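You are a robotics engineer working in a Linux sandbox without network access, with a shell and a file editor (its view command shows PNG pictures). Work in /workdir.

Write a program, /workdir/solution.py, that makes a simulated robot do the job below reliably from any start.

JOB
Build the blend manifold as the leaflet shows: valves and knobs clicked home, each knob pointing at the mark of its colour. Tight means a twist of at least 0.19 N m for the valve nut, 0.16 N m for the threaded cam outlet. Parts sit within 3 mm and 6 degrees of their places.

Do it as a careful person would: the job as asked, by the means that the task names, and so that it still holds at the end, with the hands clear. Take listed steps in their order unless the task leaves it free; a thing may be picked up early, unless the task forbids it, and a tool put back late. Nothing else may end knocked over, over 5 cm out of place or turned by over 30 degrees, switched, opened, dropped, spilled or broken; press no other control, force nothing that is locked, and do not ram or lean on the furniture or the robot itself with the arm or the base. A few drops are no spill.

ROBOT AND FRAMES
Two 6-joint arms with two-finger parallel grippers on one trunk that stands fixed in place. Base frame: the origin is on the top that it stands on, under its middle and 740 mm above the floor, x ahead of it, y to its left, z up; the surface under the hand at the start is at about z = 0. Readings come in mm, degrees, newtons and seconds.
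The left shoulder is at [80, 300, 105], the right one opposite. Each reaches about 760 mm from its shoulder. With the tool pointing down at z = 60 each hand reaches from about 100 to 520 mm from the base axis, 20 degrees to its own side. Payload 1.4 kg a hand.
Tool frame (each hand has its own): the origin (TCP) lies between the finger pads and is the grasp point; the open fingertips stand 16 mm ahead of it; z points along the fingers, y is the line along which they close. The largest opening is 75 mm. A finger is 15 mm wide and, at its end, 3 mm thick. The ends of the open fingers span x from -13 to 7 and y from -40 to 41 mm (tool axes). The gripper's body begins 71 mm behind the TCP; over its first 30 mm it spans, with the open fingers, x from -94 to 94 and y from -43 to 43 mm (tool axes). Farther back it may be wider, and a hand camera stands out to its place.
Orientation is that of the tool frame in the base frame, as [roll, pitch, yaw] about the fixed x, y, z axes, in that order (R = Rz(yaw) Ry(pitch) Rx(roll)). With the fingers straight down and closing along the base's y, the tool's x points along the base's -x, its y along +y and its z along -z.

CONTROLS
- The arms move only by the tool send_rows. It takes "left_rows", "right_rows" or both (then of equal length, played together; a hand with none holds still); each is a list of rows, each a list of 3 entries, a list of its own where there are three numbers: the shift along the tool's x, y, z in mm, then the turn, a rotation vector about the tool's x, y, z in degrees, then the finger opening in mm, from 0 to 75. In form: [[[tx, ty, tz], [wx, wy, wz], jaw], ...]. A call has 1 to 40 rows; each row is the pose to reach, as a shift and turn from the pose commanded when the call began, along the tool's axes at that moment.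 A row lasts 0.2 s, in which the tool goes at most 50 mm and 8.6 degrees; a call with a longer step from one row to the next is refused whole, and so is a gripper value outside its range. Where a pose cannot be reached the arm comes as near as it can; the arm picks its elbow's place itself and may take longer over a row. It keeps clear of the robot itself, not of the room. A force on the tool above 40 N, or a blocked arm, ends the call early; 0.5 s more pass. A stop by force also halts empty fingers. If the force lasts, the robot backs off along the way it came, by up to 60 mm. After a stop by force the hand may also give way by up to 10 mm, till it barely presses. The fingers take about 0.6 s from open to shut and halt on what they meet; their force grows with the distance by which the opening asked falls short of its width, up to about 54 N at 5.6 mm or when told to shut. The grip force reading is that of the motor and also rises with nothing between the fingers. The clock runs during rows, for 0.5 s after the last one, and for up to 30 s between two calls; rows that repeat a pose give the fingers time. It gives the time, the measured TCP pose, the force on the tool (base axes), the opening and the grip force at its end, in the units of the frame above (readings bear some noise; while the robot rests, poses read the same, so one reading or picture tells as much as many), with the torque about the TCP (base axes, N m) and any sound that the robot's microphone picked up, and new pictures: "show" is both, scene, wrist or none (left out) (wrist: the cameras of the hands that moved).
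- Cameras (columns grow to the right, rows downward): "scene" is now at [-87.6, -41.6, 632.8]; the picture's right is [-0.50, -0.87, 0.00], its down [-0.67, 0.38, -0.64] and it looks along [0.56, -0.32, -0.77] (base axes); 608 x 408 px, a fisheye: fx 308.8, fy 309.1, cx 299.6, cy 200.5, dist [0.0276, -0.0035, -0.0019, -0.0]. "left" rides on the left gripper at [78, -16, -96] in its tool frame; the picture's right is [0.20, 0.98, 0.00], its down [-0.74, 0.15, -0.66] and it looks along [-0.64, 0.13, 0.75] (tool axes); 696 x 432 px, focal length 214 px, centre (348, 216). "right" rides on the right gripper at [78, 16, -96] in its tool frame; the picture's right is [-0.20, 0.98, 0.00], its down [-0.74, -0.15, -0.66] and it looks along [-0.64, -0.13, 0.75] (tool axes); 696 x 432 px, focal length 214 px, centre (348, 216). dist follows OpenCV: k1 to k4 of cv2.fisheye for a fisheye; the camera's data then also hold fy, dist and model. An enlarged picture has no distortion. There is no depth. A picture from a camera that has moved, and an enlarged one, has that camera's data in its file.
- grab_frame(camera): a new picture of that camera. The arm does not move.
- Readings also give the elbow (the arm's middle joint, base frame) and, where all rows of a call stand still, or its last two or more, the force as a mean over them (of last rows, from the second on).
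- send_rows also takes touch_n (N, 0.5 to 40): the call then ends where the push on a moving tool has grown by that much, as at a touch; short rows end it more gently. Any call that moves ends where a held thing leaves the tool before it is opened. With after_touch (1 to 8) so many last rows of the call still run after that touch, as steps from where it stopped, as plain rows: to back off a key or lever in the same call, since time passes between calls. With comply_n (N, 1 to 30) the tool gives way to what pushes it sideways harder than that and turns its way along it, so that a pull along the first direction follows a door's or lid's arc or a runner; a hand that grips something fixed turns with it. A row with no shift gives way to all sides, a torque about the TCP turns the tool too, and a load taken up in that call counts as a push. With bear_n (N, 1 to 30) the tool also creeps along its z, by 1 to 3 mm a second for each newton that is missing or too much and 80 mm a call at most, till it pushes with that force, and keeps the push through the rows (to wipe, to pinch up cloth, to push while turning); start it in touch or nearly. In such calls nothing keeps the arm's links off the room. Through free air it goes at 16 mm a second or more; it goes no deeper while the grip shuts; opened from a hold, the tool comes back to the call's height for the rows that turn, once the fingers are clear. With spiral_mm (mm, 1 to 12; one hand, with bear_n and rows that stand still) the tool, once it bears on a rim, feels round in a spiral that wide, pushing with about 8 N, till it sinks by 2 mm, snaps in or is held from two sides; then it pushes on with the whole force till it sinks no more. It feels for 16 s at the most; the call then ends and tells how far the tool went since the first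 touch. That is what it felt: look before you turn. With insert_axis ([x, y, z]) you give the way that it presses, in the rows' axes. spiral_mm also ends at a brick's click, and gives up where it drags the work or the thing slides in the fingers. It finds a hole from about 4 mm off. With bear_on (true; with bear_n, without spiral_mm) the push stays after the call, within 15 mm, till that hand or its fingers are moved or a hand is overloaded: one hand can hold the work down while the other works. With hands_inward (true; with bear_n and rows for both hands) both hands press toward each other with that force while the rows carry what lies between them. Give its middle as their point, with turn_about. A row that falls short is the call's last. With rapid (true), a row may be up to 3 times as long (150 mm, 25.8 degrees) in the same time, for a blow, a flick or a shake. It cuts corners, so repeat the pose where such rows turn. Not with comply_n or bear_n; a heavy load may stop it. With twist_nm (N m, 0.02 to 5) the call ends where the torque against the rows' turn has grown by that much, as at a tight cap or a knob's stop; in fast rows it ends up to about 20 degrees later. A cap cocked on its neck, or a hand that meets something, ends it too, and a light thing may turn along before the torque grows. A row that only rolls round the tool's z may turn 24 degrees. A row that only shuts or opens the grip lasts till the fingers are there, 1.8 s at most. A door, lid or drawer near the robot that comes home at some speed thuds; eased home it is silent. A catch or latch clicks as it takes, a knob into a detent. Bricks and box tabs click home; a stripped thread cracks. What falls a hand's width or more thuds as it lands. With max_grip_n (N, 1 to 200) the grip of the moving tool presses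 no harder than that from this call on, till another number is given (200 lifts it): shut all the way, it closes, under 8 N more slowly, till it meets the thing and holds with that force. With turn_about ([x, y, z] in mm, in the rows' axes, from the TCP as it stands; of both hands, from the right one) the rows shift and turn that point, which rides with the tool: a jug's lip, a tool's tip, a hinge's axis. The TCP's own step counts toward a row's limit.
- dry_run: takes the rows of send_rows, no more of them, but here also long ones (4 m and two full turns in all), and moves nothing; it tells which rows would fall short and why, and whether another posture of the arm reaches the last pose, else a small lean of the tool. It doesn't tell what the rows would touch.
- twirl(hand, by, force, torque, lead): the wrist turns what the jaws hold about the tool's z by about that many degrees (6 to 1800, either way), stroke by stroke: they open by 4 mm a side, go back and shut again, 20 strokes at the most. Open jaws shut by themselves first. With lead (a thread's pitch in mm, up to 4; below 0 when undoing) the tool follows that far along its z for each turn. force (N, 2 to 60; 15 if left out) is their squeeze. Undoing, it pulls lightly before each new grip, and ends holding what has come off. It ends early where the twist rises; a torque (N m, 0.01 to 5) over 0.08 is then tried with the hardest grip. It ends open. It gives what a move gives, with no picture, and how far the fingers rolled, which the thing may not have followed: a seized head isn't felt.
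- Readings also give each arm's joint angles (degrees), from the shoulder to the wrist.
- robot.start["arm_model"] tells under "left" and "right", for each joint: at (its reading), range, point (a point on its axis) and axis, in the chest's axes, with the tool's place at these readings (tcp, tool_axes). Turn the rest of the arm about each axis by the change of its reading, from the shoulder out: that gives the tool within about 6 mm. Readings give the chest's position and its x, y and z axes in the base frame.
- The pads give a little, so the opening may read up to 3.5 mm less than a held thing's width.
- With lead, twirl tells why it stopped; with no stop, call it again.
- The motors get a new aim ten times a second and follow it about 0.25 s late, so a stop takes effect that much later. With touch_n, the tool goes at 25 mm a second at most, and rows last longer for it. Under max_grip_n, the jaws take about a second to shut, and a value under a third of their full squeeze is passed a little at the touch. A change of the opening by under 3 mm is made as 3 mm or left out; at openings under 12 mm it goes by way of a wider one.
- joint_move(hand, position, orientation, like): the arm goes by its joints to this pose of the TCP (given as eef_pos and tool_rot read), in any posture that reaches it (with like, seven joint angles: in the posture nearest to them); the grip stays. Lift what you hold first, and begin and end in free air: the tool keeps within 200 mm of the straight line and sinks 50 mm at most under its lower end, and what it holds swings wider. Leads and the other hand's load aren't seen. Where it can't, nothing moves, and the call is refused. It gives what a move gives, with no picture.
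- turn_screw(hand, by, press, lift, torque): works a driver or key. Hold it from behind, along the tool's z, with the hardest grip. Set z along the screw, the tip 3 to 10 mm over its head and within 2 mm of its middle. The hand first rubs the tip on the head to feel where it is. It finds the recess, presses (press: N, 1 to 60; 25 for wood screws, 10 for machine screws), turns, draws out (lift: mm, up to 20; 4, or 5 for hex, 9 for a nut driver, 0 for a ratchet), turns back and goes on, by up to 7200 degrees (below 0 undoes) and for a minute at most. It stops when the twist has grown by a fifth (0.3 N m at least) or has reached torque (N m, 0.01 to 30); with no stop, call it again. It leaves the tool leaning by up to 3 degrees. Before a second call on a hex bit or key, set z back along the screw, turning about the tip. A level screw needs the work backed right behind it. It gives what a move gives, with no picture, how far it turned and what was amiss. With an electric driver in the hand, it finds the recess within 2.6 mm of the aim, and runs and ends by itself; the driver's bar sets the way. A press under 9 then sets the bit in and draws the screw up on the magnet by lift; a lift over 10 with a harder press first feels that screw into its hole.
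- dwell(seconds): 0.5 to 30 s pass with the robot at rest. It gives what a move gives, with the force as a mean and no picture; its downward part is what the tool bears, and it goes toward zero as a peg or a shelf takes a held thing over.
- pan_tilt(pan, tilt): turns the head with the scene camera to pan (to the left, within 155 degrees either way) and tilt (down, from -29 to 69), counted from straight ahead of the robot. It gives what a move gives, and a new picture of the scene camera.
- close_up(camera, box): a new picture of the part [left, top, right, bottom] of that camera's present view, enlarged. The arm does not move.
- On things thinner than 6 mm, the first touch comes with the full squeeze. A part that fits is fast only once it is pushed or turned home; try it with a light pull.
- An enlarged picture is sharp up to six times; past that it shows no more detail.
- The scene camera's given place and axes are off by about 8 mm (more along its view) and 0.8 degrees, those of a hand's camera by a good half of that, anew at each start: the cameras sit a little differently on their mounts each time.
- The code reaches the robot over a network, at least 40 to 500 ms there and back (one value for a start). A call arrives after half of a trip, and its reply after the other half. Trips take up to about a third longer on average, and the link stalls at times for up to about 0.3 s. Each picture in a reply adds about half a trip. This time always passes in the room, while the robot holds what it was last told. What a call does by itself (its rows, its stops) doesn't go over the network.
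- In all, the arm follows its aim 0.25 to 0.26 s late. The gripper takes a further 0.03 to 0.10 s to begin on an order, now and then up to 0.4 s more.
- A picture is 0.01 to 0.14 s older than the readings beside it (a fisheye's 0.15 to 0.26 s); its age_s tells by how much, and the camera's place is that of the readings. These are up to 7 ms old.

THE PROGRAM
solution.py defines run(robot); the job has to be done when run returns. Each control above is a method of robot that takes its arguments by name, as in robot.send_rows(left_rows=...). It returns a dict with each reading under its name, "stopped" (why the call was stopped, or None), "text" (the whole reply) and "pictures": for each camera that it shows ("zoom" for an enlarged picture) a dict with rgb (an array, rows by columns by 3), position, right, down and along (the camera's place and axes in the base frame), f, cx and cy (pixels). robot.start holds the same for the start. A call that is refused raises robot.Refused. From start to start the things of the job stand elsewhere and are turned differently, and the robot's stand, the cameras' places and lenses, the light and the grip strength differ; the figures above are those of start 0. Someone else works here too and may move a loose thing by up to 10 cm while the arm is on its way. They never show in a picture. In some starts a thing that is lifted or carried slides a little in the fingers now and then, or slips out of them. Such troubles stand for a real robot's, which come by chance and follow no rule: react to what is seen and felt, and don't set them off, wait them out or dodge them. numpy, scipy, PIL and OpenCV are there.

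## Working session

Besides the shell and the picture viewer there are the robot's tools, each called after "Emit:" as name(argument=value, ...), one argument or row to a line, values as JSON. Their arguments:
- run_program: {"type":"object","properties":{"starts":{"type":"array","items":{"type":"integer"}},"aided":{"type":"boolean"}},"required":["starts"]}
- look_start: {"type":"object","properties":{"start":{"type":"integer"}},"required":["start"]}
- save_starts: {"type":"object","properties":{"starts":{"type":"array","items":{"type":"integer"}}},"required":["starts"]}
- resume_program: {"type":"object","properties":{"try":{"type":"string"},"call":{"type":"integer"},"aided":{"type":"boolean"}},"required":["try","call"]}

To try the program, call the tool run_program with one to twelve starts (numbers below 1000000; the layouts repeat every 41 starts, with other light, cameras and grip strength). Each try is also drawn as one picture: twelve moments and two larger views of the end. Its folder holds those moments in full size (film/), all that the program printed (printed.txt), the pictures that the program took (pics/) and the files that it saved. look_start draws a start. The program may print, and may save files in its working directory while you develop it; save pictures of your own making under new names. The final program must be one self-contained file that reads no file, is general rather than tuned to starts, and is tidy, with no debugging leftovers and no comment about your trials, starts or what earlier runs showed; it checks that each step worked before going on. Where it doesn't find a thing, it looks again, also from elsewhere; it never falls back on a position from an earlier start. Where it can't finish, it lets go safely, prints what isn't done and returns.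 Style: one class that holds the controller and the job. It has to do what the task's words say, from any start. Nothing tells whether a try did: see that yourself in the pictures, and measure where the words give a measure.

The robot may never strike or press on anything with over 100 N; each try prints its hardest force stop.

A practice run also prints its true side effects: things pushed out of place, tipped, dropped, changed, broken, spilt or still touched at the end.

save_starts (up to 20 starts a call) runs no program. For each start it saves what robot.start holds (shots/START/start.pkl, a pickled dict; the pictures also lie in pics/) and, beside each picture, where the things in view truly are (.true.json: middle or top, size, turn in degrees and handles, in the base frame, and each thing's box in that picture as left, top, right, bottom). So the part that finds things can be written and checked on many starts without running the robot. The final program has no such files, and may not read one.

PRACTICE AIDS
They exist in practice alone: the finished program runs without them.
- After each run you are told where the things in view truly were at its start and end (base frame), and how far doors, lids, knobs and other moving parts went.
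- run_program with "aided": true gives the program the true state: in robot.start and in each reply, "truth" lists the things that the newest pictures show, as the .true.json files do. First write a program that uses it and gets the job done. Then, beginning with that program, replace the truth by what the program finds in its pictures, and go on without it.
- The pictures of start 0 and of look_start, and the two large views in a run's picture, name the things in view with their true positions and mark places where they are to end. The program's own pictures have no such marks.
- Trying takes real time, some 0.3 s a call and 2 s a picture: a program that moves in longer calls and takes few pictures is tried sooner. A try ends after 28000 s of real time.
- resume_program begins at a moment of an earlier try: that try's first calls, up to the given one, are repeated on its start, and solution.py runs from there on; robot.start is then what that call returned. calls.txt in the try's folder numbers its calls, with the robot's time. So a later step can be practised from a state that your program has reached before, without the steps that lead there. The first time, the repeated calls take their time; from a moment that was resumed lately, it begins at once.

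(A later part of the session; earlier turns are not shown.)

```bash
cd /workdir; cat p6.py
```

```text
    # ------------------------------------------------------------ planning

    def seat(self, y, height):
        return self.manifold @ posed((0, y, height), 180)

    def table_margin(self, points):
        """How far points lie inside the table's edge."""
        edges = ConvexHull(self.table.points[:, :2]).equations
        return -(points[..., :2] @ edges[:, :2].T + edges[:, 2]).max(-1)

    def stages(self, obstacles, kind, all_round):
        """Some poses in which a part could be set down on a free spot of the table."""
        points = plan_points()[::5, ::5].reshape(-1, 3)
        room = np.minimum(room_aside(obstacles, points), self.table_margin(points) - 50)
        reaches = np.array([np.linalg.norm((points - hand.base[:3, 3])[:, :2], axis=1) for hand in self.hands])
        spots = []
        for reach in (reaches.max(0), *reaches, reaches.max(0), *reaches, reaches.max(0)):
            merits = room.clip(0, 100) - (abs(reach - 330) - 80).clip(0) + self.random.uniform(0, 15, len(room))
            merits[(room < 40) | (points[:, 0] < 110)] -= 1000
            spots.append(points[np.argmax(merits)])
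            room = np.minimum(room, np.linalg.norm(points - spots[-1], axis=1) / 2 + 25)
        rests = RESTS[kind] + TIPPED.get(kind, ()) if all_round else STAGING_RESTS.get(kind, RESTS[kind])
        return [pose for spot in spots for tilt, height, *spin in rests
                for pose in resting_poses(kind, spot + height * UP, tilt, *spin)[::3]]

    def plan(self, part, y, all_round=False):
        """The first move of the best way to a seat: hand, hold and goal. The way may have stops for new holds."""
        def costs_at(pose, lift=LIFT):
            return np.concatenate([grips_at(obstacles, hand, kind, pose, holds, lift).costs for hand in self.hands])

        kind, obstacles, all_round = part.kind, self.obstacles(without=part), all_round or is_tumbled(part)
        holds, drawbacks = holds_of(kind, all_round)
        drawbacks = np.tile(drawbacks, 2) + self.doubt(2 * len(holds))
        heights, switching = HEIGHTS[kind], np.repeat([hand is not self.hand for hand in self.hands], len(holds))
        first = costs_at(part.pose) + drawbacks + switching
        last = 2 * costs_at(self.seat(y, heights.low), heights.look - heights.low)
        is_unfit = (abs(lean_of(holds)) > PRESSING_LEAN.get(kind, 180)) | (width_of(kind, holds) > WIDTHS[kind])
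        last[np.tile(is_unfit, 2)] = np.inf
        if not np.isfinite(last.min()):
            raise Setback(f"there is no room to fit the {kind}")
        routes = [(first + last, None)]
        if first.min() + last.min() + STOP_COST < routes[0][0].min():
            stages = self.stages(obstacles, kind, all_round)
            placing = np.array([costs_at(stage) for stage in stages])
            picking = np.array([costs_at(landed(kind, stage)) for stage in stages]) if all_round else placing
            picking = picking + drawbacks + STOP_COST
            onward = (picking + last).min(1)
            for _ in range(2):
                onward = np.minimum(onward, (picking + (placing + onward[:, None]).min(0)).min(1))
            routes += [(first + costs + rest + distance(stage[:3, 3], part.pose[:3, 3]) / 400, stage)
                       for stage, costs, rest in zip(stages, placing, onward)]
        costs, stage = min(routes, key=lambda route: route[0].min())
        best = np.argmin(costs)
        if not np.isfinite(costs[best]):
            return None if all_round else self.plan(part, y, True)
        return Record(hand=self.hands[best // len(holds)], hold=holds[best % len(holds)], stage=stage, cost=costs[best])

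    def best_grip(self, hand, kind, pose, hold, lift=LIFT, without=None):
        grips = grips_at(self.obstacles(without), hand, kind, pose, hold[None], lift)
        if not np.isfinite(grips.costs[0]):
            raise Setback(f"there is no room to hold the {kind} that way")
        return grips.tools[0], grips.jaws[0]

    def nearest_hand(self, place):
        return min(self.hands, key=lambda hand: max(distance(place, hand.base[:3, 3]), 480) + (hand is not self.hand))

    # ------------------------------------------------------------ finding parts

    def lookouts(self):
        """Places for the hands' cameras to search: first those that the scene camera cannot see."""
        places = [carried(self.manifold, (100, y, 0)) for y in (100, -100)]
        places += [carried(self.leaflet, (-15, y, 0)) for y in (-210, -70, 70, 210)]
        places += [carried(self.manifold, (0, y, BLOCK_TOP)) for y in (-70, 70)]
        places += [(x, y * side, 0) for side in (-1, 1) for x, y in ((120, 430), (190, 330))]
        places += [(x, y * side, 0) for side in (-1, 1) for x, y in ((200, 120), (420, 150), (450, 450), (250, 650))]
        return np.array(places + [carried(self.manifold, (-110, 0, 0))], float)

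    def survey(self):
        self.park(self.hand)
        for place in SURVEY:
            self.observe(self.look_from_head(place))

    def candidates(self, kind):
        """The loose parts of a kind; if none is known, it looks again from the head and then with the hands."""
        def known():
            return [part for part in self.loose if part.kind == kind]

        if not known():
            self.survey()
        for place in self.lookouts():
            if known():
                break
            hand = self.nearest_hand(place)
            with suppress(Setback):
                self.go_and_look(hand, place, 15, 250)
                self.observe(self.look(hand))
        if not known():
            raise Setback(f"no {kind} is to be seen")
        return known()

    def is_ball_on_plate(self, part):
        x, y, z = carried(inverse(self.manifold), part.pose[:3, 3])
        return part.kind == "ball" and abs(x) < 60 and -172 < y < 182 and z < BLOCK_TOP

    def inspect(self, part, hand):
        """Measures a part from close by, and takes note of what lies round it; None if it is gone."""
        place = part.pose[:3, 3]
        self.go_and_look(hand, place, 45 if is_tumbled(part) else 20)
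        self.observe(self.look(hand))
        nearest = min(self.loose, key=lambda other: distance(other.pose[:3, 3], place), default=None)
        if nearest is not None and distance(nearest.pose[:3, 3], place) < 18:
            place = nearest.pose[:3, 3]
            self.loose = [other for other in self.loose if other is not nearest]
        view = self.zoom(hand, place[None], 48)
        kinds = [kind for kind in self.kinds_left() if COLOUR_OF[kind] == COLOUR_OF[part.kind]]
        hidden, pixel = self.clutter(view) | self.covered(view, self.loose), project(view, place)
        if self.is_ball_on_plate(part):
            found = ball_on_plate(view, self.manifold, 0.72)
        else:
            found = match_part(view, hidden, kinds, self.fallen, pixel, self.level_at(view, pixel), 16)
        if found is not None:
            self.loose.append(found)
        return found if found is not None and found.kind == part.kind else None

    def find_seat(self, hand, y):
        """A view of a seat, and the manifold's pose as the hand now reckons it."""
        seat = self.seat(y, BLOCK_TOP)
        view = self.zoom(hand, carried(seat, circle(80, 0)), 0)
        parts = self.seated + [part for part in self.loose if part.pose[2, 3] > BLOCK_TOP]
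        bosses = silhouette(view, BOSSES, self.manifold, 1) & ~silhouette(view, BORE_MOUTHS, self.manifold, 3)
        fit = fit_edges(view, self.covered(view, parts) | bosses, MANIFOLD, self.manifold,
                        (1.5, 1.5, 1, 0.3, 0.3, 0.4), 4, False, seat[:3, 3])
        return view, fit.pose if fit.support > 0.45 else self.manifold

    def examine(self, kind, y):
        """The part of this kind that is seen on a seat; None if there is none."""
        heights = HEIGHTS[kind]
        place = self.seat(y, max(heights.home, BOSS_TOP))[:3, 3]
        hand = self.nearest_hand(place)
        self.go_and_look(hand, place, 0 if kind == "ball" else 38 if kind in COLOURS else 50)
        view, manifold = self.find_seat(hand, y)
        view = seen_from(self.zoom(hand, place[None], 40), manifold)
        if kind == "ball":
            top = np.all([silhouette(view, [lathe("any", disc)], frame((0, y, 0)), 0)
                          for disc in ((4.5, heights.home + 6), (8.5, BOSS_TOP))], axis=0) & ~view.hidden
            if top.sum() < 30:
                raise Setback("the camera does not see into the bore")
            rim = silhouette(view, BLOCK_FACE, np.eye(4), 0) & (view.maps["grey"] > 0.6)
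            ratio = np.median(view.rgb[top]) / np.median(view.rgb[rim])
            return Record(kind=kind, pose=self.seat(y, heights.home)) if ratio > 0.2 else None
        model = PARTS[kind]
        model = shape(model.solids[1:], model.prints[:1]) if kind in ("valve", "outlet") else model
        turns = np.arange(0, 360, 10) if kind in COLOURS else [180]
        fits = []
        for height in sorted({heights.home, heights.set_on, heights.set_on + 6}):
            match = slide_match(view, view.hidden, model, posed((0, y, height), turns), 1.25, 2)
            if match.likeness > 0.55:
                match.pose[:3, 3], wobble = (0, y, height), 1 if height == heights.home else 5
                fits.append(fit_edges(view, view.hidden, model, match.pose, (0.5, 0.5, 4, wobble, wobble, 8),
                                      pivot=np.array([0, y, min(height, BOSS_TOP) if kind == "valve" else height])))
        best = max(fits, key=lambda fit: fit.support, default=Record(support=0))
        return Record(kind=kind, pose=self.manifold @ best.pose, seen=1) if best.support > 0.4 else None

    # ------------------------------------------------------------ picking and placing

    def shut_on(self, hand, kind, hold):
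        self.set_jaw(hand, 0, max_grip_n=20 if kind == "ball" else 200)
        if not self.is_holding(hand, kind, hold):
            raise Setback(f"the fingers did not shut on the {kind}")

    def last_look(self, part, hand, others):
        """How far a part lies from its known place, as the hand over it sees it; zero if the view is blocked."""
        model = PARTS[part.kind]
        view = self.zoom(hand, carried(part.pose, model.points), 15)
        if self.is_ball_on_plate(part):
            found = ball_on_plate(view, self.manifold, 0.6)
        else:
            view.maps["white"] = np.maximum(view.maps["white"], view.maps["black"])  # the hand casts a shadow
            hidden = self.covered(view, others) | self.manifold_sides(view) & (part.pose[2, 3] < BLOCK_TOP)
            match = slide_match(view, hidden, model, part.pose[None], 1.25, 14)
            sight, shift = (match.pose - view.camera)[:3, 3], (match.pose - part.pose)[:3, 3]
            shift -= sight * (shift @ sight) / (sight @ sight) * (1 - sight[2] ** 2 / (sight @ sight)) ** 2
            wobble = 4 if part.pose[2, 3] > BOSS_TOP else 0.5
            fit = fit_edges(view, hidden, model, shifted(part.pose, shift), (2.5, 2.5, 2.5, wobble, wobble, 2))
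            found = fit if fit.support > 0.4 else None
        if found is not None and distance(found.pose[:3, 3], part.pose[:3, 3]) < 10:
            return (found.pose - part.pose)[:3, 3]
        beam = np.linspace(part.pose[:3, 3], view.camera[:3, 3], 40)[5:]
        if room_aside(self.obstacles(without=part), beam).min() > 2:
            raise Setback(f"the {part.kind} is no longer where it was")
        return np.zeros(3)

    def pick(self, part, hand, hold):
        """Shuts the hand on a part, after a last look at it, and lifts it. A posture in which that fails is noted."""
        kind = part.kind
        tool, jaw = self.best_grip(hand, kind, part.pose, hold, without=part)
        self.take_turn(hand)
        hand.jaw = jaw
        hand.mishaps.append(joints_for(hand, tool))
        self.travel(hand, joints_for(hand, backed_off(tool, LIFT)))
        others = [other for other in self.loose if other is not part]
        tool = shifted(tool, self.last_look(part, hand, others))
        self.settle(hand, backed_off(tool, 16))
        self.approach(hand, tool)
        if distance(tool[:3, 3], self.tool(hand)[:3, 3]) > 5:
            raise Setback(f"the fingers met something on the way to the {kind}")
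        hold = shifted(hold, (0, 0, (tool - self.tool(hand))[:3, 3] @ tool[:3, 2]))
        self.shut_on(hand, kind, hold)
        self.loose, self.held = others, Record(kind=kind, hand=hand, hold=hold)
        self.rise(hand)
        hand.mishaps.pop()
        self.check_hold()

    def check_hold(self):
        """Measures how the part lies in the fingers."""
        kind, hand, hold = self.held.kind, self.held.hand, self.held.hold
        view = self.zoom(hand, carried(self.tool(hand) @ hold, PART_POINTS[kind]), 12)
        axes = turned("y", np.degrees(np.arctan2(hold[0, 2], hold[2, 2])))
        turns = {"ball": (0.01, 0.01, 0.01), "valve": (4, 6, 0.01)}.get(kind, (0.7, 6, 6 if kind in COLOURS else 0.01))
        fit = fit_edges(seen_from(view, self.tool(hand) @ axes), view.hidden, PARTS[kind], inverse(axes) @ hold,
                        (1.5, 0.7, 1.5, *turns), 4)
        if fit.support > 0.4:
            self.held.hold = axes @ fit.pose

    def held_pose(self):
        return self.tool(self.held.hand) @ self.held.hold

    def tool_for(self, goal):
        """The nearest tool pose that has the held part at the goal."""
        return lined_up(self.held.kind, self.held_pose(), goal) @ inverse(self.held.hold)

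    def let_go(self, hand, jaw):
        self.ease(hand)
        self.held = None
        self.set_jaw(hand, jaw)
        self.rise(hand)

    def set_down(self, stage):
        kind, hand = self.held.kind, self.held.hand
        tool, jaw = self.best_grip(hand, kind, stage, self.held.hold)
        self.travel(hand, joints_for(hand, backed_off(tool, LIFT)))
        self.check_hold()
        self.glide(hand, self.tool_for(shifted(stage, 12 * UP)))
        self.approach(hand, self.tool_for(shifted(stage, -5 * UP)))
        if self.held_pose()[2, 3] > stage[2, 3] + 7:
            raise Setback(f"something is in the way of the {kind}")
        self.loose.append(Record(kind=kind, pose=landed(kind, stage), seen=1))
        self.let_go(hand, jaw)
        return self.loose[-1]

    def lower_onto_seat(self, y, radius):
        """Lowers the held part onto its seat, till it clicks if it is one that does.

        If it meets the rim, it is tried again on a circle round the spot.
        """
        def goal(height, aside=(0, 0, 0)):
            return self.tool_for(manifold @ posed(np.add(aside, (0, y, height)), 180))

        kind, hand, heights = self.held.kind, self.held.hand, HEIGHTS[self.held.kind]
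        self.check_hold()
        manifold = self.find_seat(hand, y)[1]
        self.settle(hand, goal(heights.clear))
        for aside in (np.zeros(3), *circle(radius, 0, count=6)[[0, 3, 1, 4, 2, 5]]):
            self.settle(hand, goal(heights.near, aside), 0.6)
            self.approach(hand, goal(heights.set_on - 3 * (kind != "ball"), aside))
            is_down = (inverse(manifold) @ self.held_pose())[2, 3] < heights.set_on + 3.5
            if is_down and (kind not in CLICKING or self.press(hand, heights)):
                return True
        self.glide(hand, goal(heights.look))
        return False

    def insert(self, y):
        """Carries the held part to its seat, fits it and lets go."""
        kind, hand, heights = self.held.kind, self.held.hand, HEIGHTS[self.held.kind]
        tool, jaw = self.best_grip(hand, kind, self.seat(y, heights.low), self.held.hold, heights.look - heights.low)
        self.travel(hand, joints_for(hand, shifted(tool, (heights.look - heights.low) * UP)))
        self.clicked, self.turned = False, 0
        if not any(self.lower_onto_seat(y, radius) for radius in (1.8, 3.2)):
            raise Setback(f"the {kind} does not go onto its seat")
        self.seated.append(Record(kind=kind, pose=self.seat(y, heights.home if kind == "ball" else heights.set_on)))
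        self.let_go(hand, jaw)

    def press(self, hand, heights):
        """Presses the held part down, harder if it has gone in but not home; tells whether it clicked.

        Each soft joint is led by as much as it will yield, so that the push does not cock the part.
        """
        for force, highest in ((18, np.inf), (30, heights.home + 8)):
            rest, height = hand.aim, self.held_pose()[2, 3]
            if not self.clicked and height < highest:
                joints = joints_for(hand, rest)
                slopes = approx_fprime(joints, lambda angles: (tool_pose(hand, angles) @ self.held.hold)[2, 3], 1e-3)
                lead = tool_pose(hand, joints - YIELD * force * np.degrees(slopes) / 1000)
                self.run_line(hand, shifted(lead, (heights.home - 5 - height) * UP), 1.5, touch_n=force)
                self.run_line(hand, shifted(rest, (self.held_pose()[2, 3] - height) * UP), 6)
                self.ease(hand)
        return self.clicked

    def drag(self, part):
        """Draws a part that cannot be taken where it lies to where it can, with the fingertips on its top."""
        obstacles, points = self.obstacles(without=part), carried(part.pose, PART_POINTS[part.kind])
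        top = points[points[:, 2] > points[:, 2].max() - 2].mean(0)
        starts = [grips_at(obstacles, hand, "ball", frame(top), hold_of("ball", 0, 16)[None]) for hand in self.hands]
        best = Record(cost=np.inf)
        for way in turned("z", np.arange(0, 360, 20))[:, :3, 0]:
            shifts = np.linspace(0, DRAG, 10)[:, None] * way
            room, moved = room_aside(obstacles, points[:, None] + shifts + 2 * UP), shifted(part.pose, shifts[-1])
            overlap = (room < 0).mean(0)
            if overlap.max() > overlap[0] + 0.05 or self.table_margin(moved[:3, 3]) < 45:
                continue
            cost = self.awkwardness(part, moved) + 20 * overlap.sum() - min(room[:, -1].min(), 25) / 10
            for hand, start in zip(self.hands, starts):
                joints = joints_for(hand, np.array([shifted(start.tools[0], shift) for shift in shifts]))
                if (cost + start.costs[0] < best.cost and joint_room(joints).min() > 2
                        and room_for(obstacles, hand, joints, 8).min() > -1):
                    best = Record(cost=cost + start.costs[0], hand=hand, tool=start.tools[0], shift=shifts[-1])
        if not np.isfinite(best.cost):
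            raise Setback(f"there is no way to take the {part.kind} to its seat")
        hand = best.hand
        self.take_turn(hand)
        hand.jaw = 8
        self.travel(hand, joints_for(hand, backed_off(best.tool, LIFT)))
        self.settle(hand, backed_off(best.tool, 10))
        self.approach(hand, shifted(best.tool, -8 * UP))
        self.shift(hand, best.shift, 3, bear_n=4)
        self.rise(hand)
        part.pose = shifted(part.pose, best.shift)

    def bring(self, kind, y, part):
        """Brings this part, or else one of its kind, to a seat; it is set down on the way where it needs a new hold."""
        is_measured = part is not None
        if self.setbacks % 2 and not is_measured:
            self.survey()
        for _ in range(12):
            part = part or min(self.candidates(kind),
                               key=lambda other: (other.pose[2, 3] < BLOCK_TOP, self.awkwardness(other)))
            move = self.plan(part, y)
            hand = move.hand if move else self.nearest_hand(part.pose[:3, 3])
            if not is_measured or hand is not self.hand and part.pose[2, 3] < BOSS_TOP:
                part = self.inspect(part, hand)
                is_measured = part is not None
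            elif move is None:
                self.drag(part)
                is_measured = False
            else:
                self.pick(part, hand, move.hold)
                if move.stage is None:
                    return self.insert(y)
                part, is_measured = self.set_down(move.stage), False
        raise Setback(f"the {kind} does not get to its seat")

    def awkwardness(self, part, pose=None):
        """How hard it is to take a part where it lies, or in another pose."""
        obstacles, (holds, drawbacks) = self.obstacles(without=part), holds_of(part.kind, is_tumbled(part))
        costs = [grips_at(obstacles, hand, part.kind, part.pose if pose is None else pose, holds).costs + drawbacks
                 for hand in self.hands]
        return min(np.min(costs), 20) + float(self.doubt(()))

    # ------------------------------------------------------------ screwing

    def plan_stroke(self, part, y):
        """Hand, hold and headings of the longest stroke that turns a part on its seat."""
        obstacles, headings, best = self.obstacles(without=part), np.arange(540, -180, -3), Record(merit=-np.inf)
        for hand in self.hands:
            for lean in (0, -10, 10, -20, 20, -30, 30, -40, 40):
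                hold = hold_of(part.kind, lean)
                tools = self.seat(y, HEIGHTS[part.kind].home) @ turned("z", headings) @ inverse(hold)
                joints = joints_for(hand, tools)
                free = np.minimum(joint_room(joints), joint_room(joints_for(hand, backed_off(tools, LIFT)))) > 5
                free[free] = room_for(obstacles, hand, joints[free], WIDTHS[part.kind] + 16) > 1
                stroke = max(np.split(headings, np.flatnonzero(~free)), key=len)[1:]
                merit = min(len(stroke), 51) - 1.5 * abs(lean) - 3 * (hand is not self.hand)
                if len(stroke) > 10 and merit > best.merit:
                    middle = stroke[max(len(stroke) - 51, 0) // 2:][:51]
                    best = Record(merit=merit, hand=hand, hold=hold, headings=middle)
        if not np.isfinite(best.merit):
            raise Setback(f"there is no room to turn the {part.kind}")
        return best.hand, best.hold, best.headings

    def twist(self, hand):
        return self.read(hand, "torque")[2]

    def screw(self, part, y):
        """Screws a part down stroke by stroke, until the twist shows that it is tight."""
        def tools(headings):
            sunk = np.minimum(PITCH * (self.turned + stroke[0] - headings) / 360, heights.set_on - heights.home)
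            seats = shifted(posed((0, y, heights.set_on), 180 + headings), -np.multiply.outer(sunk, UP))
            return manifold @ seats @ inverse(hold)

        def heading():
            angle = heading_of((inverse(manifold) @ self.tool(hand) @ hold)[:3, 0]) - 180
            return stroke.mean() + wrapped(angle - stroke.mean())

        def turn(headings, limit):
            """Turns through these headings; tells whether the twist reached its limit."""
            poses = shifted(tools(headings), -UP * (self.turned < 100))
            stopped = self.send(hand, self.asked(hand, poses), twist_nm=limit)
            if not self.is_holding(hand, kind, hold):
                raise Setback(f"the fingers slid off the {kind}")
            if stopped and "torque" not in stopped:
                raise Setback("a stroke was stopped: " + stopped)
            return bool(stopped)

        kind, heights, manifold = part.kind, HEIGHTS[part.kind], self.manifold
        hand, hold, stroke = self.plan_stroke(part, y)
        self.take_turn(hand)
        hand.jaw = jaw = WIDTHS[kind] + 16
        self.travel(hand, joints_for(hand, backed_off(tools(stroke[0]), LIFT)))
        manifold = self.find_seat(hand, y)[1]
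        self.settle(hand, backed_off(tools(stroke[0]), 16))
        self.approach(hand, tools(stroke[0]))
        running, strain = [0.08], 0
        while strain < 5:
            if self.turned > THREAD + OVERRUN:
                raise Setback(f"the {kind} turns without getting tight")
            self.settle(hand, tools(stroke[0]))
            self.shut_on(hand, kind, hold)
            start = heading()
            free = stroke[self.turned + start - stroke < THREAD - 100]
            if len(free) > 6 and not turn(np.r_[free[:4], free[5::2], free[-1]], 0.15):
                running.append(self.twist(hand))
            angle = heading() if len(free) < len(stroke) or heading() > stroke[-1] + 8 else stroke[-1]
            while angle > stroke[-1] and strain < 5:
                angle -= 2 if self.twist(hand) > np.median(running) + 0.07 else 6
                if turn(np.array([angle] * 2), 0.3):
                    angle, strain = heading(), strain + 3
                excess = self.twist(hand) - np.median(running)
                strain += (excess > 0.17) + 5 * (excess > 0.33)
            self.turned += start - heading()
            self.set_jaw(hand, jaw)
            if strain < 5:
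                self.send(hand, self.asked(hand, tools(np.r_[np.arange(heading(), stroke[0], 7.5), stroke[0]])))
        self.rise(hand)

    # ------------------------------------------------------------ the job

    def sits_right(self, part):
        """Whether a part on its seat is home, or ready to be screwed down."""
        heights, pose = HEIGHTS[part.kind], inverse(self.manifold) @ part.pose
        if part.kind in THREADED:
            return pose[2, 3] < heights.set_on + PLACE_TOLERANCE and self.turned < THREAD + OVERRUN
        if part.kind in COLOURS and not (self.clicked and abs(heading_of(-pose[:3, 0])) < TURN_TOLERANCE):
            return False
        return pose[2, 3] < heights.home + PLACE_TOLERANCE

    def attempt(self, number):
        """Does a step of the leaflet, from wherever an earlier attempt has left it, and checks it."""
        kind, y = STEPS[number]
        self.kind = kind
        part = self.examine(kind, y) if self.setbacks else None
        if part is None or not self.sits_right(part):
            del self.seated[number:]
            self.bring(kind, y, part)
            part = self.examine(kind, y)
            if part is None or not self.sits_right(part):
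                raise Setback(f"the {kind} does not sit right")
        self.seated[number:] = [part]
        if kind in THREADED:
            self.screw(part, y)
            part = self.examine(kind, y)
            if part is None or part.pose[2, 3] > HEIGHTS[kind].home + PLACE_TOLERANCE:
                raise Setback(f"the {kind} is not screwed home")
        self.seated[number:] = [Record(kind=kind, pose=self.seat(y, HEIGHTS[kind].home))]
        self.loose = [part for part in self.loose if part.kind in self.kinds_left()]

    def put_away(self):
        """Sets the held part down wherever that is easiest."""
        kind, hand, obstacles = self.held.kind, self.held.hand, self.obstacles()
        stages = self.stages(obstacles, kind, True)
        costs = [grips_at(obstacles, hand, kind, stage, self.held.hold[None]).costs[0] + tilt_of(stage) / 15
                 for stage in stages]
        self.set_down(stages[np.argmin(costs + self.doubt(len(costs)))])

    def recover(self):
        """Empties the hand safely and draws it back. From now on a part of the present kind may have fallen over."""
        hand = self.hand
        self.fallen.add(self.kind)
        for _ in range(3):
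            if self.held and self.is_holding(**vars(self.held)):
                with suppress(Setback):
                    self.rise(hand)
                    self.put_away()
        self.held = None
        with suppress(Setback):
            self.set_jaw(hand, hand.jaw or self.read(hand, "width") + 10)
            self.rise(hand)

    def insist(self, step, *arguments):
        """Runs a step, and runs it again after each setback or degenerate fit, up to a limit."""
        self.clicked = False
        for hand in self.hands:
            hand.mishaps = []
        for self.setbacks in range(ATTEMPTS):
            try:
                return step(*arguments)
            except (Setback, ValueError, IndexError, QhullError, cv2.error) as setback:
                print(f"Setback: {setback}.")
                self.recover()
        raise Setback("a step has failed again and again")

    def build(self):
        done = 0
        try:
            self.insist(self.prepare)
            while done < len(STEPS):
                self.insist(self.attempt, done)
                done += 1
            print("The manifold is built.")
        except Setback as setback:
            print(f"Stopped, as {setback}. Not fitted:", ", ".join(kind for kind, _ in STEPS[done:]))
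        with suppress(Setback):
            self.park(self.hand)


def run(robot):
    ManifoldBuilder(robot).build()
```

```bash
cd /workdir; cat p4.py; cat p3.py
```

```text
# ---------------------------------------------------------------- room to move

CELL, CORNER, GRID = 2.0, np.array([-400.0, -1150.0]), (800, 1050)


def cells_of(points):
    """Row and column of the plan of the table under each point."""
    return np.clip((points[..., :2] - CORNER) / CELL + 0.5, 0, np.array(GRID) - 1).astype(int)


def plan_points():
    rows, columns = np.indices(GRID, np.float32)
    return np.dstack([rows * CELL + CORNER[0], columns * CELL + CORNER[1], np.zeros(GRID)]).astype(np.float32)


def table_outline(views):
    """The table's top as a flat piece: the hull of the largest stretch of wood in these views."""
    points, wood = plan_points(), np.zeros(GRID, np.uint8)
    for view in views:
        wood |= cv2.remap(view.maps["wood"], project(view, points).astype(np.float32), None, cv2.INTER_LINEAR) > 0.7
    _, labels, stats, _ = cv2.connectedComponentsWithStats(cv2.erode(wood, np.ones((5, 5))))
    corners = cv2.convexHull(points[labels == np.argmax(stats[1:, 4]) + 1, :2].copy())[:, 0]
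    return prism("wood", cv2.approxPolyDP(corners, 3, True)[:, 0], (0,))


def obstacle_map(things, walls):
    """The faces of the walls and, for some heights, how far every cell lies from the things that reach that high."""
    heights = np.zeros(GRID, np.float32)
    for top, points in sorted(((float(points[:, 2].max()), points) for points in things), key=lambda entry: entry[0]):
        fill_hull(heights, (points[:, 1::-1] - CORNER[::-1]) / CELL, top)
    levels = np.array([9.5, 11, 17.3, 20, 29, 38, 47, 62, 70, 85, 101, 160, 215, 270, 500, 900])
    tops = [heights[(heights > low) & (heights <= high)].max(initial=0) for low, high in zip(np.r_[0, levels], levels)]
    return Record(walls=[np.float32(np.unique(ConvexHull(points).equations.round(4), axis=0)) for points in walls],
                  layers=[(top, CELL * (cv2.distanceTransform(np.uint8(heights <= low), cv2.DIST_L2, 5) - 1).clip(0))
                          for low, top in zip(np.r_[0, levels], tops) if top > 0])


def room_aside(obstacles, points):
    """Distance of each point from the obstacles; below zero inside them."""
    cells, flat = cells_of(points).reshape(-1, 2), points.reshape(-1, 3).astype(np.float32)
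    index, heights = cells[:, 0] * GRID[1] + cells[:, 1], flat[:, 2].copy()
    room = np.min([(faces[:, :3] @ flat.T + faces[:, 3:]).max(0) for faces in obstacles.walls], axis=0) - 1.5
    for top, distances in obstacles.layers:
        aside, over = distances.take(index), heights - top
        room = np.minimum(room, np.where(aside > 0, np.hypot(aside, over.clip(0)), over))
    return room.reshape(points.shape[:-1])


def room_at(obstacles, points):
    """Distance of each point from the obstacles and the table."""
    return np.minimum(room_aside(obstacles, points), points[..., 2])


def room_for(obstacles, hand, joints, jaw, load=None):
    """How much room the hand, its load and the forearm have to spare at each set of joint angles."""
    frames, (points, margins) = link_frames(hand, joints), hand_points(hand.side, round(jaw))
    room = (room_at(obstacles, carried(frames[-1], points)) - margins).min(-1)
    for link, points in FOREARM_POINTS.items():
        room = np.minimum(room, room_at(obstacles, carried(frames[link], points)).min(-1) - 12)
    if load is not None:
        room = np.minimum(room, room_at(obstacles, carried(frames[-1] @ load.hold, PART_POINTS[load.kind])).min(-1))
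    return room


# ---------------------------------------------------------------- ways to hold a part

WIDTHS = {"ball": 16, "valve": 17.4, "nut": 42, "outlet": 23.6, **dict.fromkeys(COLOURS, 32)}
# How far down a part's axis the fingertips may reach, and the corners (x, z) of their pads in the tool frame.
LOWEST_PINCH = {"valve": -1.9, "outlet": 2.5, "nut": -5, **dict.fromkeys(COLOURS, -5)}
PAD = np.array([(6.5, 16), (-5.5, 16), (-18, 0), (6.5, 0)])
FLANGES = {"valve": Record(height=-6.6, width=28), "outlet": Record(height=-7.3, width=33.5)}
LEANS = {"ball": [0], "valve": range(-60, 111, 10), "outlet": range(-70, 111, 10)}
# The wrist gives way under a push and cocks the part, the more so the more the hand leans.
PRESSING_LEAN = {"valve": 25, **dict.fromkeys(COLOURS, 35)}
LIFT = 35
STOP_COST = 5
DRAG = 45
ATTEMPTS = 8


def lean_of(holds):
    return np.degrees(np.arctan2(-holds[..., 0, 2], -holds[..., 2, 2]))


def is_from_top(lean):
    """Whether the fingers can stay above a part's flange at this lean."""
    return (lean > -77) & (lean < 120)


def hold_of(kind, lean, depth=11, pointer=0):
    """Pose of a part in the tool frame, its axis leaning by so much from the fingers' direction."""
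    reaches = (PAD[:4 if kind == "valve" else 2] - (0, 11)) @ (np.sin(np.radians(lean)), np.cos(np.radians(lean)))
    pinch = FLANGES[kind].height if kind in FLANGES else 0
    if kind != "ball" and is_from_top(lean):
        pinch = LOWEST_PINCH[kind] + reaches.max()
    hold = frame((0, 0, depth)) @ turned("y", lean) @ turned("x", 180) @ frame((0, 0, -pinch), (0, 0, pointer))
    across = carried(hold, PARTS[kind].points)[:, 1]
    return shifted(hold, (0, -(across.min() + across.max()) / 2, 0))


def width_of(kind, holds):
    """How wide a part is between the fingers."""
    if kind in FLANGES:
        return np.where(is_from_top(lean_of(holds)), WIDTHS[kind], FLANGES[kind].width)
    return np.ptp(carried(holds, PARTS[kind].points)[..., 1], axis=-1).round()


def is_tumbled(part):
    return min(abs(tilt_of(part.pose) - tilt) for tilt, _ in RESTS[part.kind]) > 45


@lru_cache(maxsize=None)
def holds_of(kind, all_round):
    """The holds worth trying, and what speaks against each; all_round adds those that only serve to move a part."""
    leans = LEANS.get(kind, range(-60, 61, 10))
    depths = (11, 13, 16) if kind == "ball" else (11, 13)
    pointers = (-30, -15, 0, 15, 30, 150, 180, 210) if kind in COLOURS else (0,)
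    choices = [(lean, depth, pointer) for lean in leans for depth in depths for pointer in pointers]
    if all_round and kind != "ball":
        steps = range(130, 276, 12) if kind in FLANGES else range(75, 286, 15)
        choices += [(wrapped(lean), 12, pointer) for lean in steps for pointer in pointers]
    if all_round and kind in COLOURS:
        choices += [(lean, 12, side * pointer)
                    for lean in range(-95, 96, 10) for side in (-1, 1) for pointer in (50, 80, 100, 130)]
    costs = [0.2 * (depth - 11) ** 2 + abs(np.sin(np.radians(pointer))) + (abs(pointer) > 90)
             + min(abs(lean), 60) / 30 * (kind not in FLANGES) for lean, depth, pointer in choices]
    return np.array([hold_of(kind, *choice) for choice in choices]), np.array(costs)


def spins_of(kind):
    """The turns that leave a part looking the same."""
    spins = turned("z", [0] if kind in COLOURS else np.arange(0, 360, 15))
    if kind == "ball":
        spins = (spins[:, None] @ turned("y", np.arange(-48, 49, 12))).reshape(-1, 4, 4)
    return spins


def backed_off(tools, length):
    """The tool raised as steeply as it can be without a finger passing through what lies between the two."""
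    closing = tools[..., :3, 1]
    way = UP - closing * closing[..., 2:]
    return shifted(tools, length * way / (np.linalg.norm(way, axis=-1, keepdims=True) + 1e-9))


def grips_at(obstacles, hand, kind, pose, holds, lift=LIFT):
    """For each hold of a part in this pose: the best tool pose, how wide to open there, and what speaks against it."""
    tools = pose @ spins_of(kind) @ inverse(holds)[:, None]
    joints, tilts = joints_for(hand, tools), 180 - tilt_of(tools)
    reach = np.minimum(joint_room(joints), joint_room(joints_for(hand, backed_off(tools, lift))))
    slopes = np.degrees(np.arcsin(abs(tools[..., 2, 1]).clip(0, 1)))
    palms = carried(tools, np.array([-40, 0, -40]))
    from_shoulder = np.min([np.linalg.norm(palms - shoulder, axis=-1) for shoulder in SHOULDERS.values()], axis=0)
    costs = (14 - reach).clip(0) / 5 + (tilts / 35) ** 2 + slopes / 8 + (160 - from_shoulder).clip(0) / 8
    for posture in hand.mishaps:
        costs += 8 * (abs(joints - posture).max(-1) < 15)
    costs[(reach < 3) | (slopes > 35) | (tilts > 80)] = np.inf
    widths, jaws = width_of(kind, holds), np.zeros(costs.shape)
    for width in set(widths):
        for gap, allowance in ((0, -1), (4.5, -1), (9, 1.5)):
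            keep = np.isfinite(costs) & (widths == width)[:, None]
            room = room_for(obstacles, hand, joints[keep], width + 2 * gap)
            costs[keep] += np.where(room > allowance, (3 - room).clip(0) / 3, np.inf if allowance < 0 else 1.5)
            jaws[keep] = np.where(room > allowance, width + 2 * gap, jaws[keep])
    best = np.arange(len(holds)), np.argmin(costs, axis=1)
    return Record(tools=tools[best], jaws=jaws[best], costs=costs[best])


def lined_up(kind, pose, goal):
    """The pose at the goal that a part in this pose reaches with the least turn."""
    if kind in COLOURS:
        return goal
    axis = np.zeros(3) if kind == "ball" else np.cross(pose[:3, 2], goal[:3, 2])
    sine = np.linalg.norm(axis)
    turn = axis / (sine + 1e-12) * np.degrees(np.arctan2(sine, pose[:3, 2] @ goal[:3, 2]))
    return nudged(pose, np.r_[goal[:3, 3] - pose[:3, 3], turn])


def slide_match(view, hidden, model, poses, grain, reach):
    """Slides the model, in each of these poses, over the picture and gives the best place.

    All poses share one place; grain is the step and reach the range, in mm. The gain is the area that
    looks as it should, less the area that does not.
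    """
    place = poses[0][:3, 3]
    sight = carried(inverse(view.camera), place)
    axis = np.cross(UP, sight) + 1e-9
    turn = frame(turn=axis / np.linalg.norm(axis) * np.degrees(np.arctan2(np.linalg.norm(axis), sight[2])))
    local = Record(camera=view.camera @ turn, f=np.linalg.norm(sight) / grain, middle=np.zeros(2))
    half = int(min(abs(project(local, carried(np.array(poses), model.points))).max() + 3, 150))
    slack = int(reach / grain)
    local.middle += half
    columns, rows = np.meshgrid(*[np.arange(-half - slack, half + slack + 1)] * 2)
    grid = pixels_of(view, carried(turn, np.dstack([columns, rows, np.full(rows.shape, local.f)]))).astype(np.float32)
    shown = cv2.remap((~hidden).astype(np.float32), grid, None, cv2.INTER_NEAREST)
    colours = sorted({item.colour for item in model.solids + model.prints} - {"any"})
    gains = [(cv2.remap(view.maps[colour], grid, None, cv2.INTER_LINEAR) - 0.45) * shown for colour in colours]
    best = Record(gain=-np.inf)
    for pose in poses:
        labels = np.zeros((2 * half + 1,) * 2, np.uint8)
        eye = carried(inverse(pose), view.camera[:3, 3])
        solids = sorted(model.solids, key=lambda solid: -distance(solid.points.mean(0), eye))
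        for item in solids + facing_prints(view, model, pose):
            label = colours.index(item.colour) + 1 if item.colour in colours else 0
            fill_hull(labels, project(local, carried(pose, item.points)), label)
        scores = sum(cv2.matchTemplate(gain, (labels == number + 1).astype(np.float32), cv2.TM_CCORR)
                     for number, gain in enumerate(gains))
        row, column = np.unravel_index(np.argmax(scores), scores.shape)
        if scores[row, column] * grain ** 2 > best.gain:
            moved = on_plane(local, local.middle + (column - slack, row - slack), place[2])
            seen = shown[row:row + len(labels), column:column + len(labels)][labels > 0].sum()
            best = Record(gain=scores[row, column] * grain ** 2, pose=shifted(pose, moved - place),
                          likeness=0.45 + scores[row, column] / (seen + 1), seen=seen / (labels > 0).sum())
    return best


def largest_blob(view, mask, height):
    """The largest patch of a mask: its pixels, where it lies at this height, and its area in square mm."""
    mask = cv2.morphologyEx(np.uint8(mask), cv2.MORPH_OPEN, np.ones((3, 3)))
    count, labels, stats, centres = cv2.connectedComponentsWithStats(mask)
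    if count < 2:
        return None, None, 0
    places = on_plane(view, centres[1:], height)
    local = carried(inverse(view.camera), places)
    areas = stats[1:, 4] * (local[:, 2] / view.f) ** 2 * local[:, 2] / np.linalg.norm(local, axis=1)
    largest = np.argmax(areas)
    return labels == largest + 1, places[largest], areas[largest]


def find_grey(view, hidden, model, height):
    """Pose of the manifold or the board: the best match around the large grey patches."""
    grey = (view.maps["grey"] > 0.6) & (view.maps["white"] < 0.5) & ~hidden
    best = Record(gain=0, pose=None)
    for _ in range(3):
        blob, place, area = largest_blob(view, grey, height)
        if area < 2500:
            break
        grey &= ~blob
        match = slide_match(view, hidden, model, posed((*place[:2], 0), np.arange(0, 360, 5)), 3, 75)
        if match.likeness > 0.65 and match.gain > best.gain:
            best = match
    return best.pose


def ball_on_plate(view, manifold, least):
    """A ball on the manifold's plate, or None. The two are alike in colour, so it goes by how round an edge is."""
    x, y = np.mgrid[-59:60:1.2, -171:182:1.2]
    is_beside = (abs(x) > 50) | (y < -147) | (y > 157)
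    centres = carried(manifold, np.c_[x[is_beside], y[is_beside], np.full(is_beside.sum(), PLATE_TOP + 8)])
    sights = centres - view.camera[:3, 3]
    sideways = np.cross(sights, view.camera[:3, 1])
    axes = np.stack([sideways, np.cross(sights, sideways)], 1)
    rays = circle(1, 0, count=40)[:, :2] @ (axes / np.linalg.norm(axes, axis=2, keepdims=True))
    core, inner, outer = (project(view, centres[:, None] + radius * rays).astype(np.float32) for radius in (3.5, 7, 9))
    inside, outside = (cv2.remap(np.log(view.rgb + 4), ring, None, cv2.INTER_LINEAR) for ring in (inner, outer))
    across = abs(inside - outside).max(2)
    along = abs(np.roll(inside + outside, 1, 1) - np.roll(inside + outside, -1, 1)).max(2) / 2
    merits = (across / np.hypot(across, 1.5 * along + 0.02) * visible(outer, view.hidden)).mean(1)
    merits *= cv2.remap(view.maps["white"], core, None, cv2.INTER_LINEAR).mean(1) > 0.35
    return Record(kind="ball", pose=frame(centres[np.argmax(merits)]), seen=1) if merits.max() > least else None


def resting_poses(kind, place, tilt, spin=0):
    return posed(place, np.arange(0, 360, 15) if tilt % 180 or kind in COLOURS else [0], tilt) @ turned("z", spin)


def landed(kind, pose):
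    """How a part comes to rest on the table when it is let go in this pose."""
    tilt, height, *_ = min(RESTS[kind] + TUMBLED.get(kind, ()), key=lambda rest: abs(rest[0] - tilt_of(pose)))
    axis = turned("z", heading_of(pose[:3, 2]))[:3, 1]
    return nudged(pose, np.r_[(height - pose[2, 3]) * UP, (tilt - tilt_of(pose)) * axis])


def at_rest(kind, pose):
    """The same pose without a round part's spin, and exactly level if it stands on an end."""
    tilt = 0 if kind == "ball" else tilt_of(pose)
    if 20 < tilt < 160:
        return pose if kind in COLOURS else posed(pose[:3, 3], heading_of(pose[:3, 2]), tilt)
    tilt = 0 if tilt < 90 else 180
    return posed(pose[:3, 3], heading_of(pose[:3, 0]) + tilt if kind in COLOURS else 0, tilt)


def match_part(view, hidden, kinds, fallen, pixel, level, reach):
    """The part, of one of these kinds, that best explains the picture within reach of a pixel; None if none does.

    The level is the height of what it rests on. The fallen kinds are also tried in poses that only a fall leads to.
    """
    matches = []
    for kind in kinds:
        for rest in RESTS[kind] + (TUMBLED.get(kind, ()) if kind in fallen else ()):
            poses = resting_poses(kind, on_plane(view, pixel, level + rest[1]), rest[0], *rest[2:])
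            match = slide_match(view, hidden, PARTS[kind], poses, 1.25, reach)
            match.kind, match.is_usual = kind, rest in RESTS[kind]
            matches.append(match)
    most, parts = max(match.gain for match in matches), []
    for match in matches:
        rival = max(other.gain for other in matches if other.kind == match.kind)
        if match.gain >= max(0.75 * rival, 25) and match.likeness > 0.62 and match.seen > 0.4:
            model, free = PARTS[match.kind], level > 0 or 20 < tilt_of(match.pose) < 160
            spread = (4, 4, 5 if level > 0 else 1.2, *(2 * [8 if free else 0.5]), 12)
            # Nuts and knobs have the same outline either way round; only their prints tell which it is.
            ways = match.pose @ turned("x", (0, 180) if match.kind in fallen and match.kind in TIPPED else (0,))
            fit = max((fit_edges(view, hidden, model, pose, spread) for pose in ways), key=lambda fit: fit.hits)
            halo = silhouette(view, model.solids, fit.pose, 7) & ~silhouette(view, model.solids, fit.pose, 2) & ~hidden
            if fit.support > 0.45 and view.maps[COLOUR_OF[match.kind]][halo].sum() <= 0.35 * halo.sum():
                parts.append(Record(kind=match.kind, pose=at_rest(match.kind, fit.pose), seen=match.seen,
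                                    merit=fit.support + 0.5 * match.gain / most + 0.12 * match.is_usual))
    return max(parts, key=lambda part: part.merit, default=None)


def find_parts(view, hidden, kinds, fallen, level_at):
    """The loose parts of these kinds in a picture; level_at gives the height of the top that shows at a pixel."""
    parts = []
    for colour in dict.fromkeys(COLOUR_OF[kind] for kind in kinds):
        alike, mask = [kind for kind in kinds if COLOUR_OF[kind] == colour], view.maps[colour] > 0.55
        for _ in range(14):
            blob, place, area = largest_blob(view, mask & ~hidden, 12)
            if area < (70 if colour == "white" else 200):
                break
            pixel = project(view, place)
            part = match_part(view, hidden, alike, fallen, pixel, level_at(view, pixel), 24) if area < 5000 else None
            if part is None:
                mask = mask & ~blob
            else:
                parts.append(part)
                hidden = hidden | silhouette(view, PARTS[part.kind].solids, part.pose, 1.5)
    return parts
```

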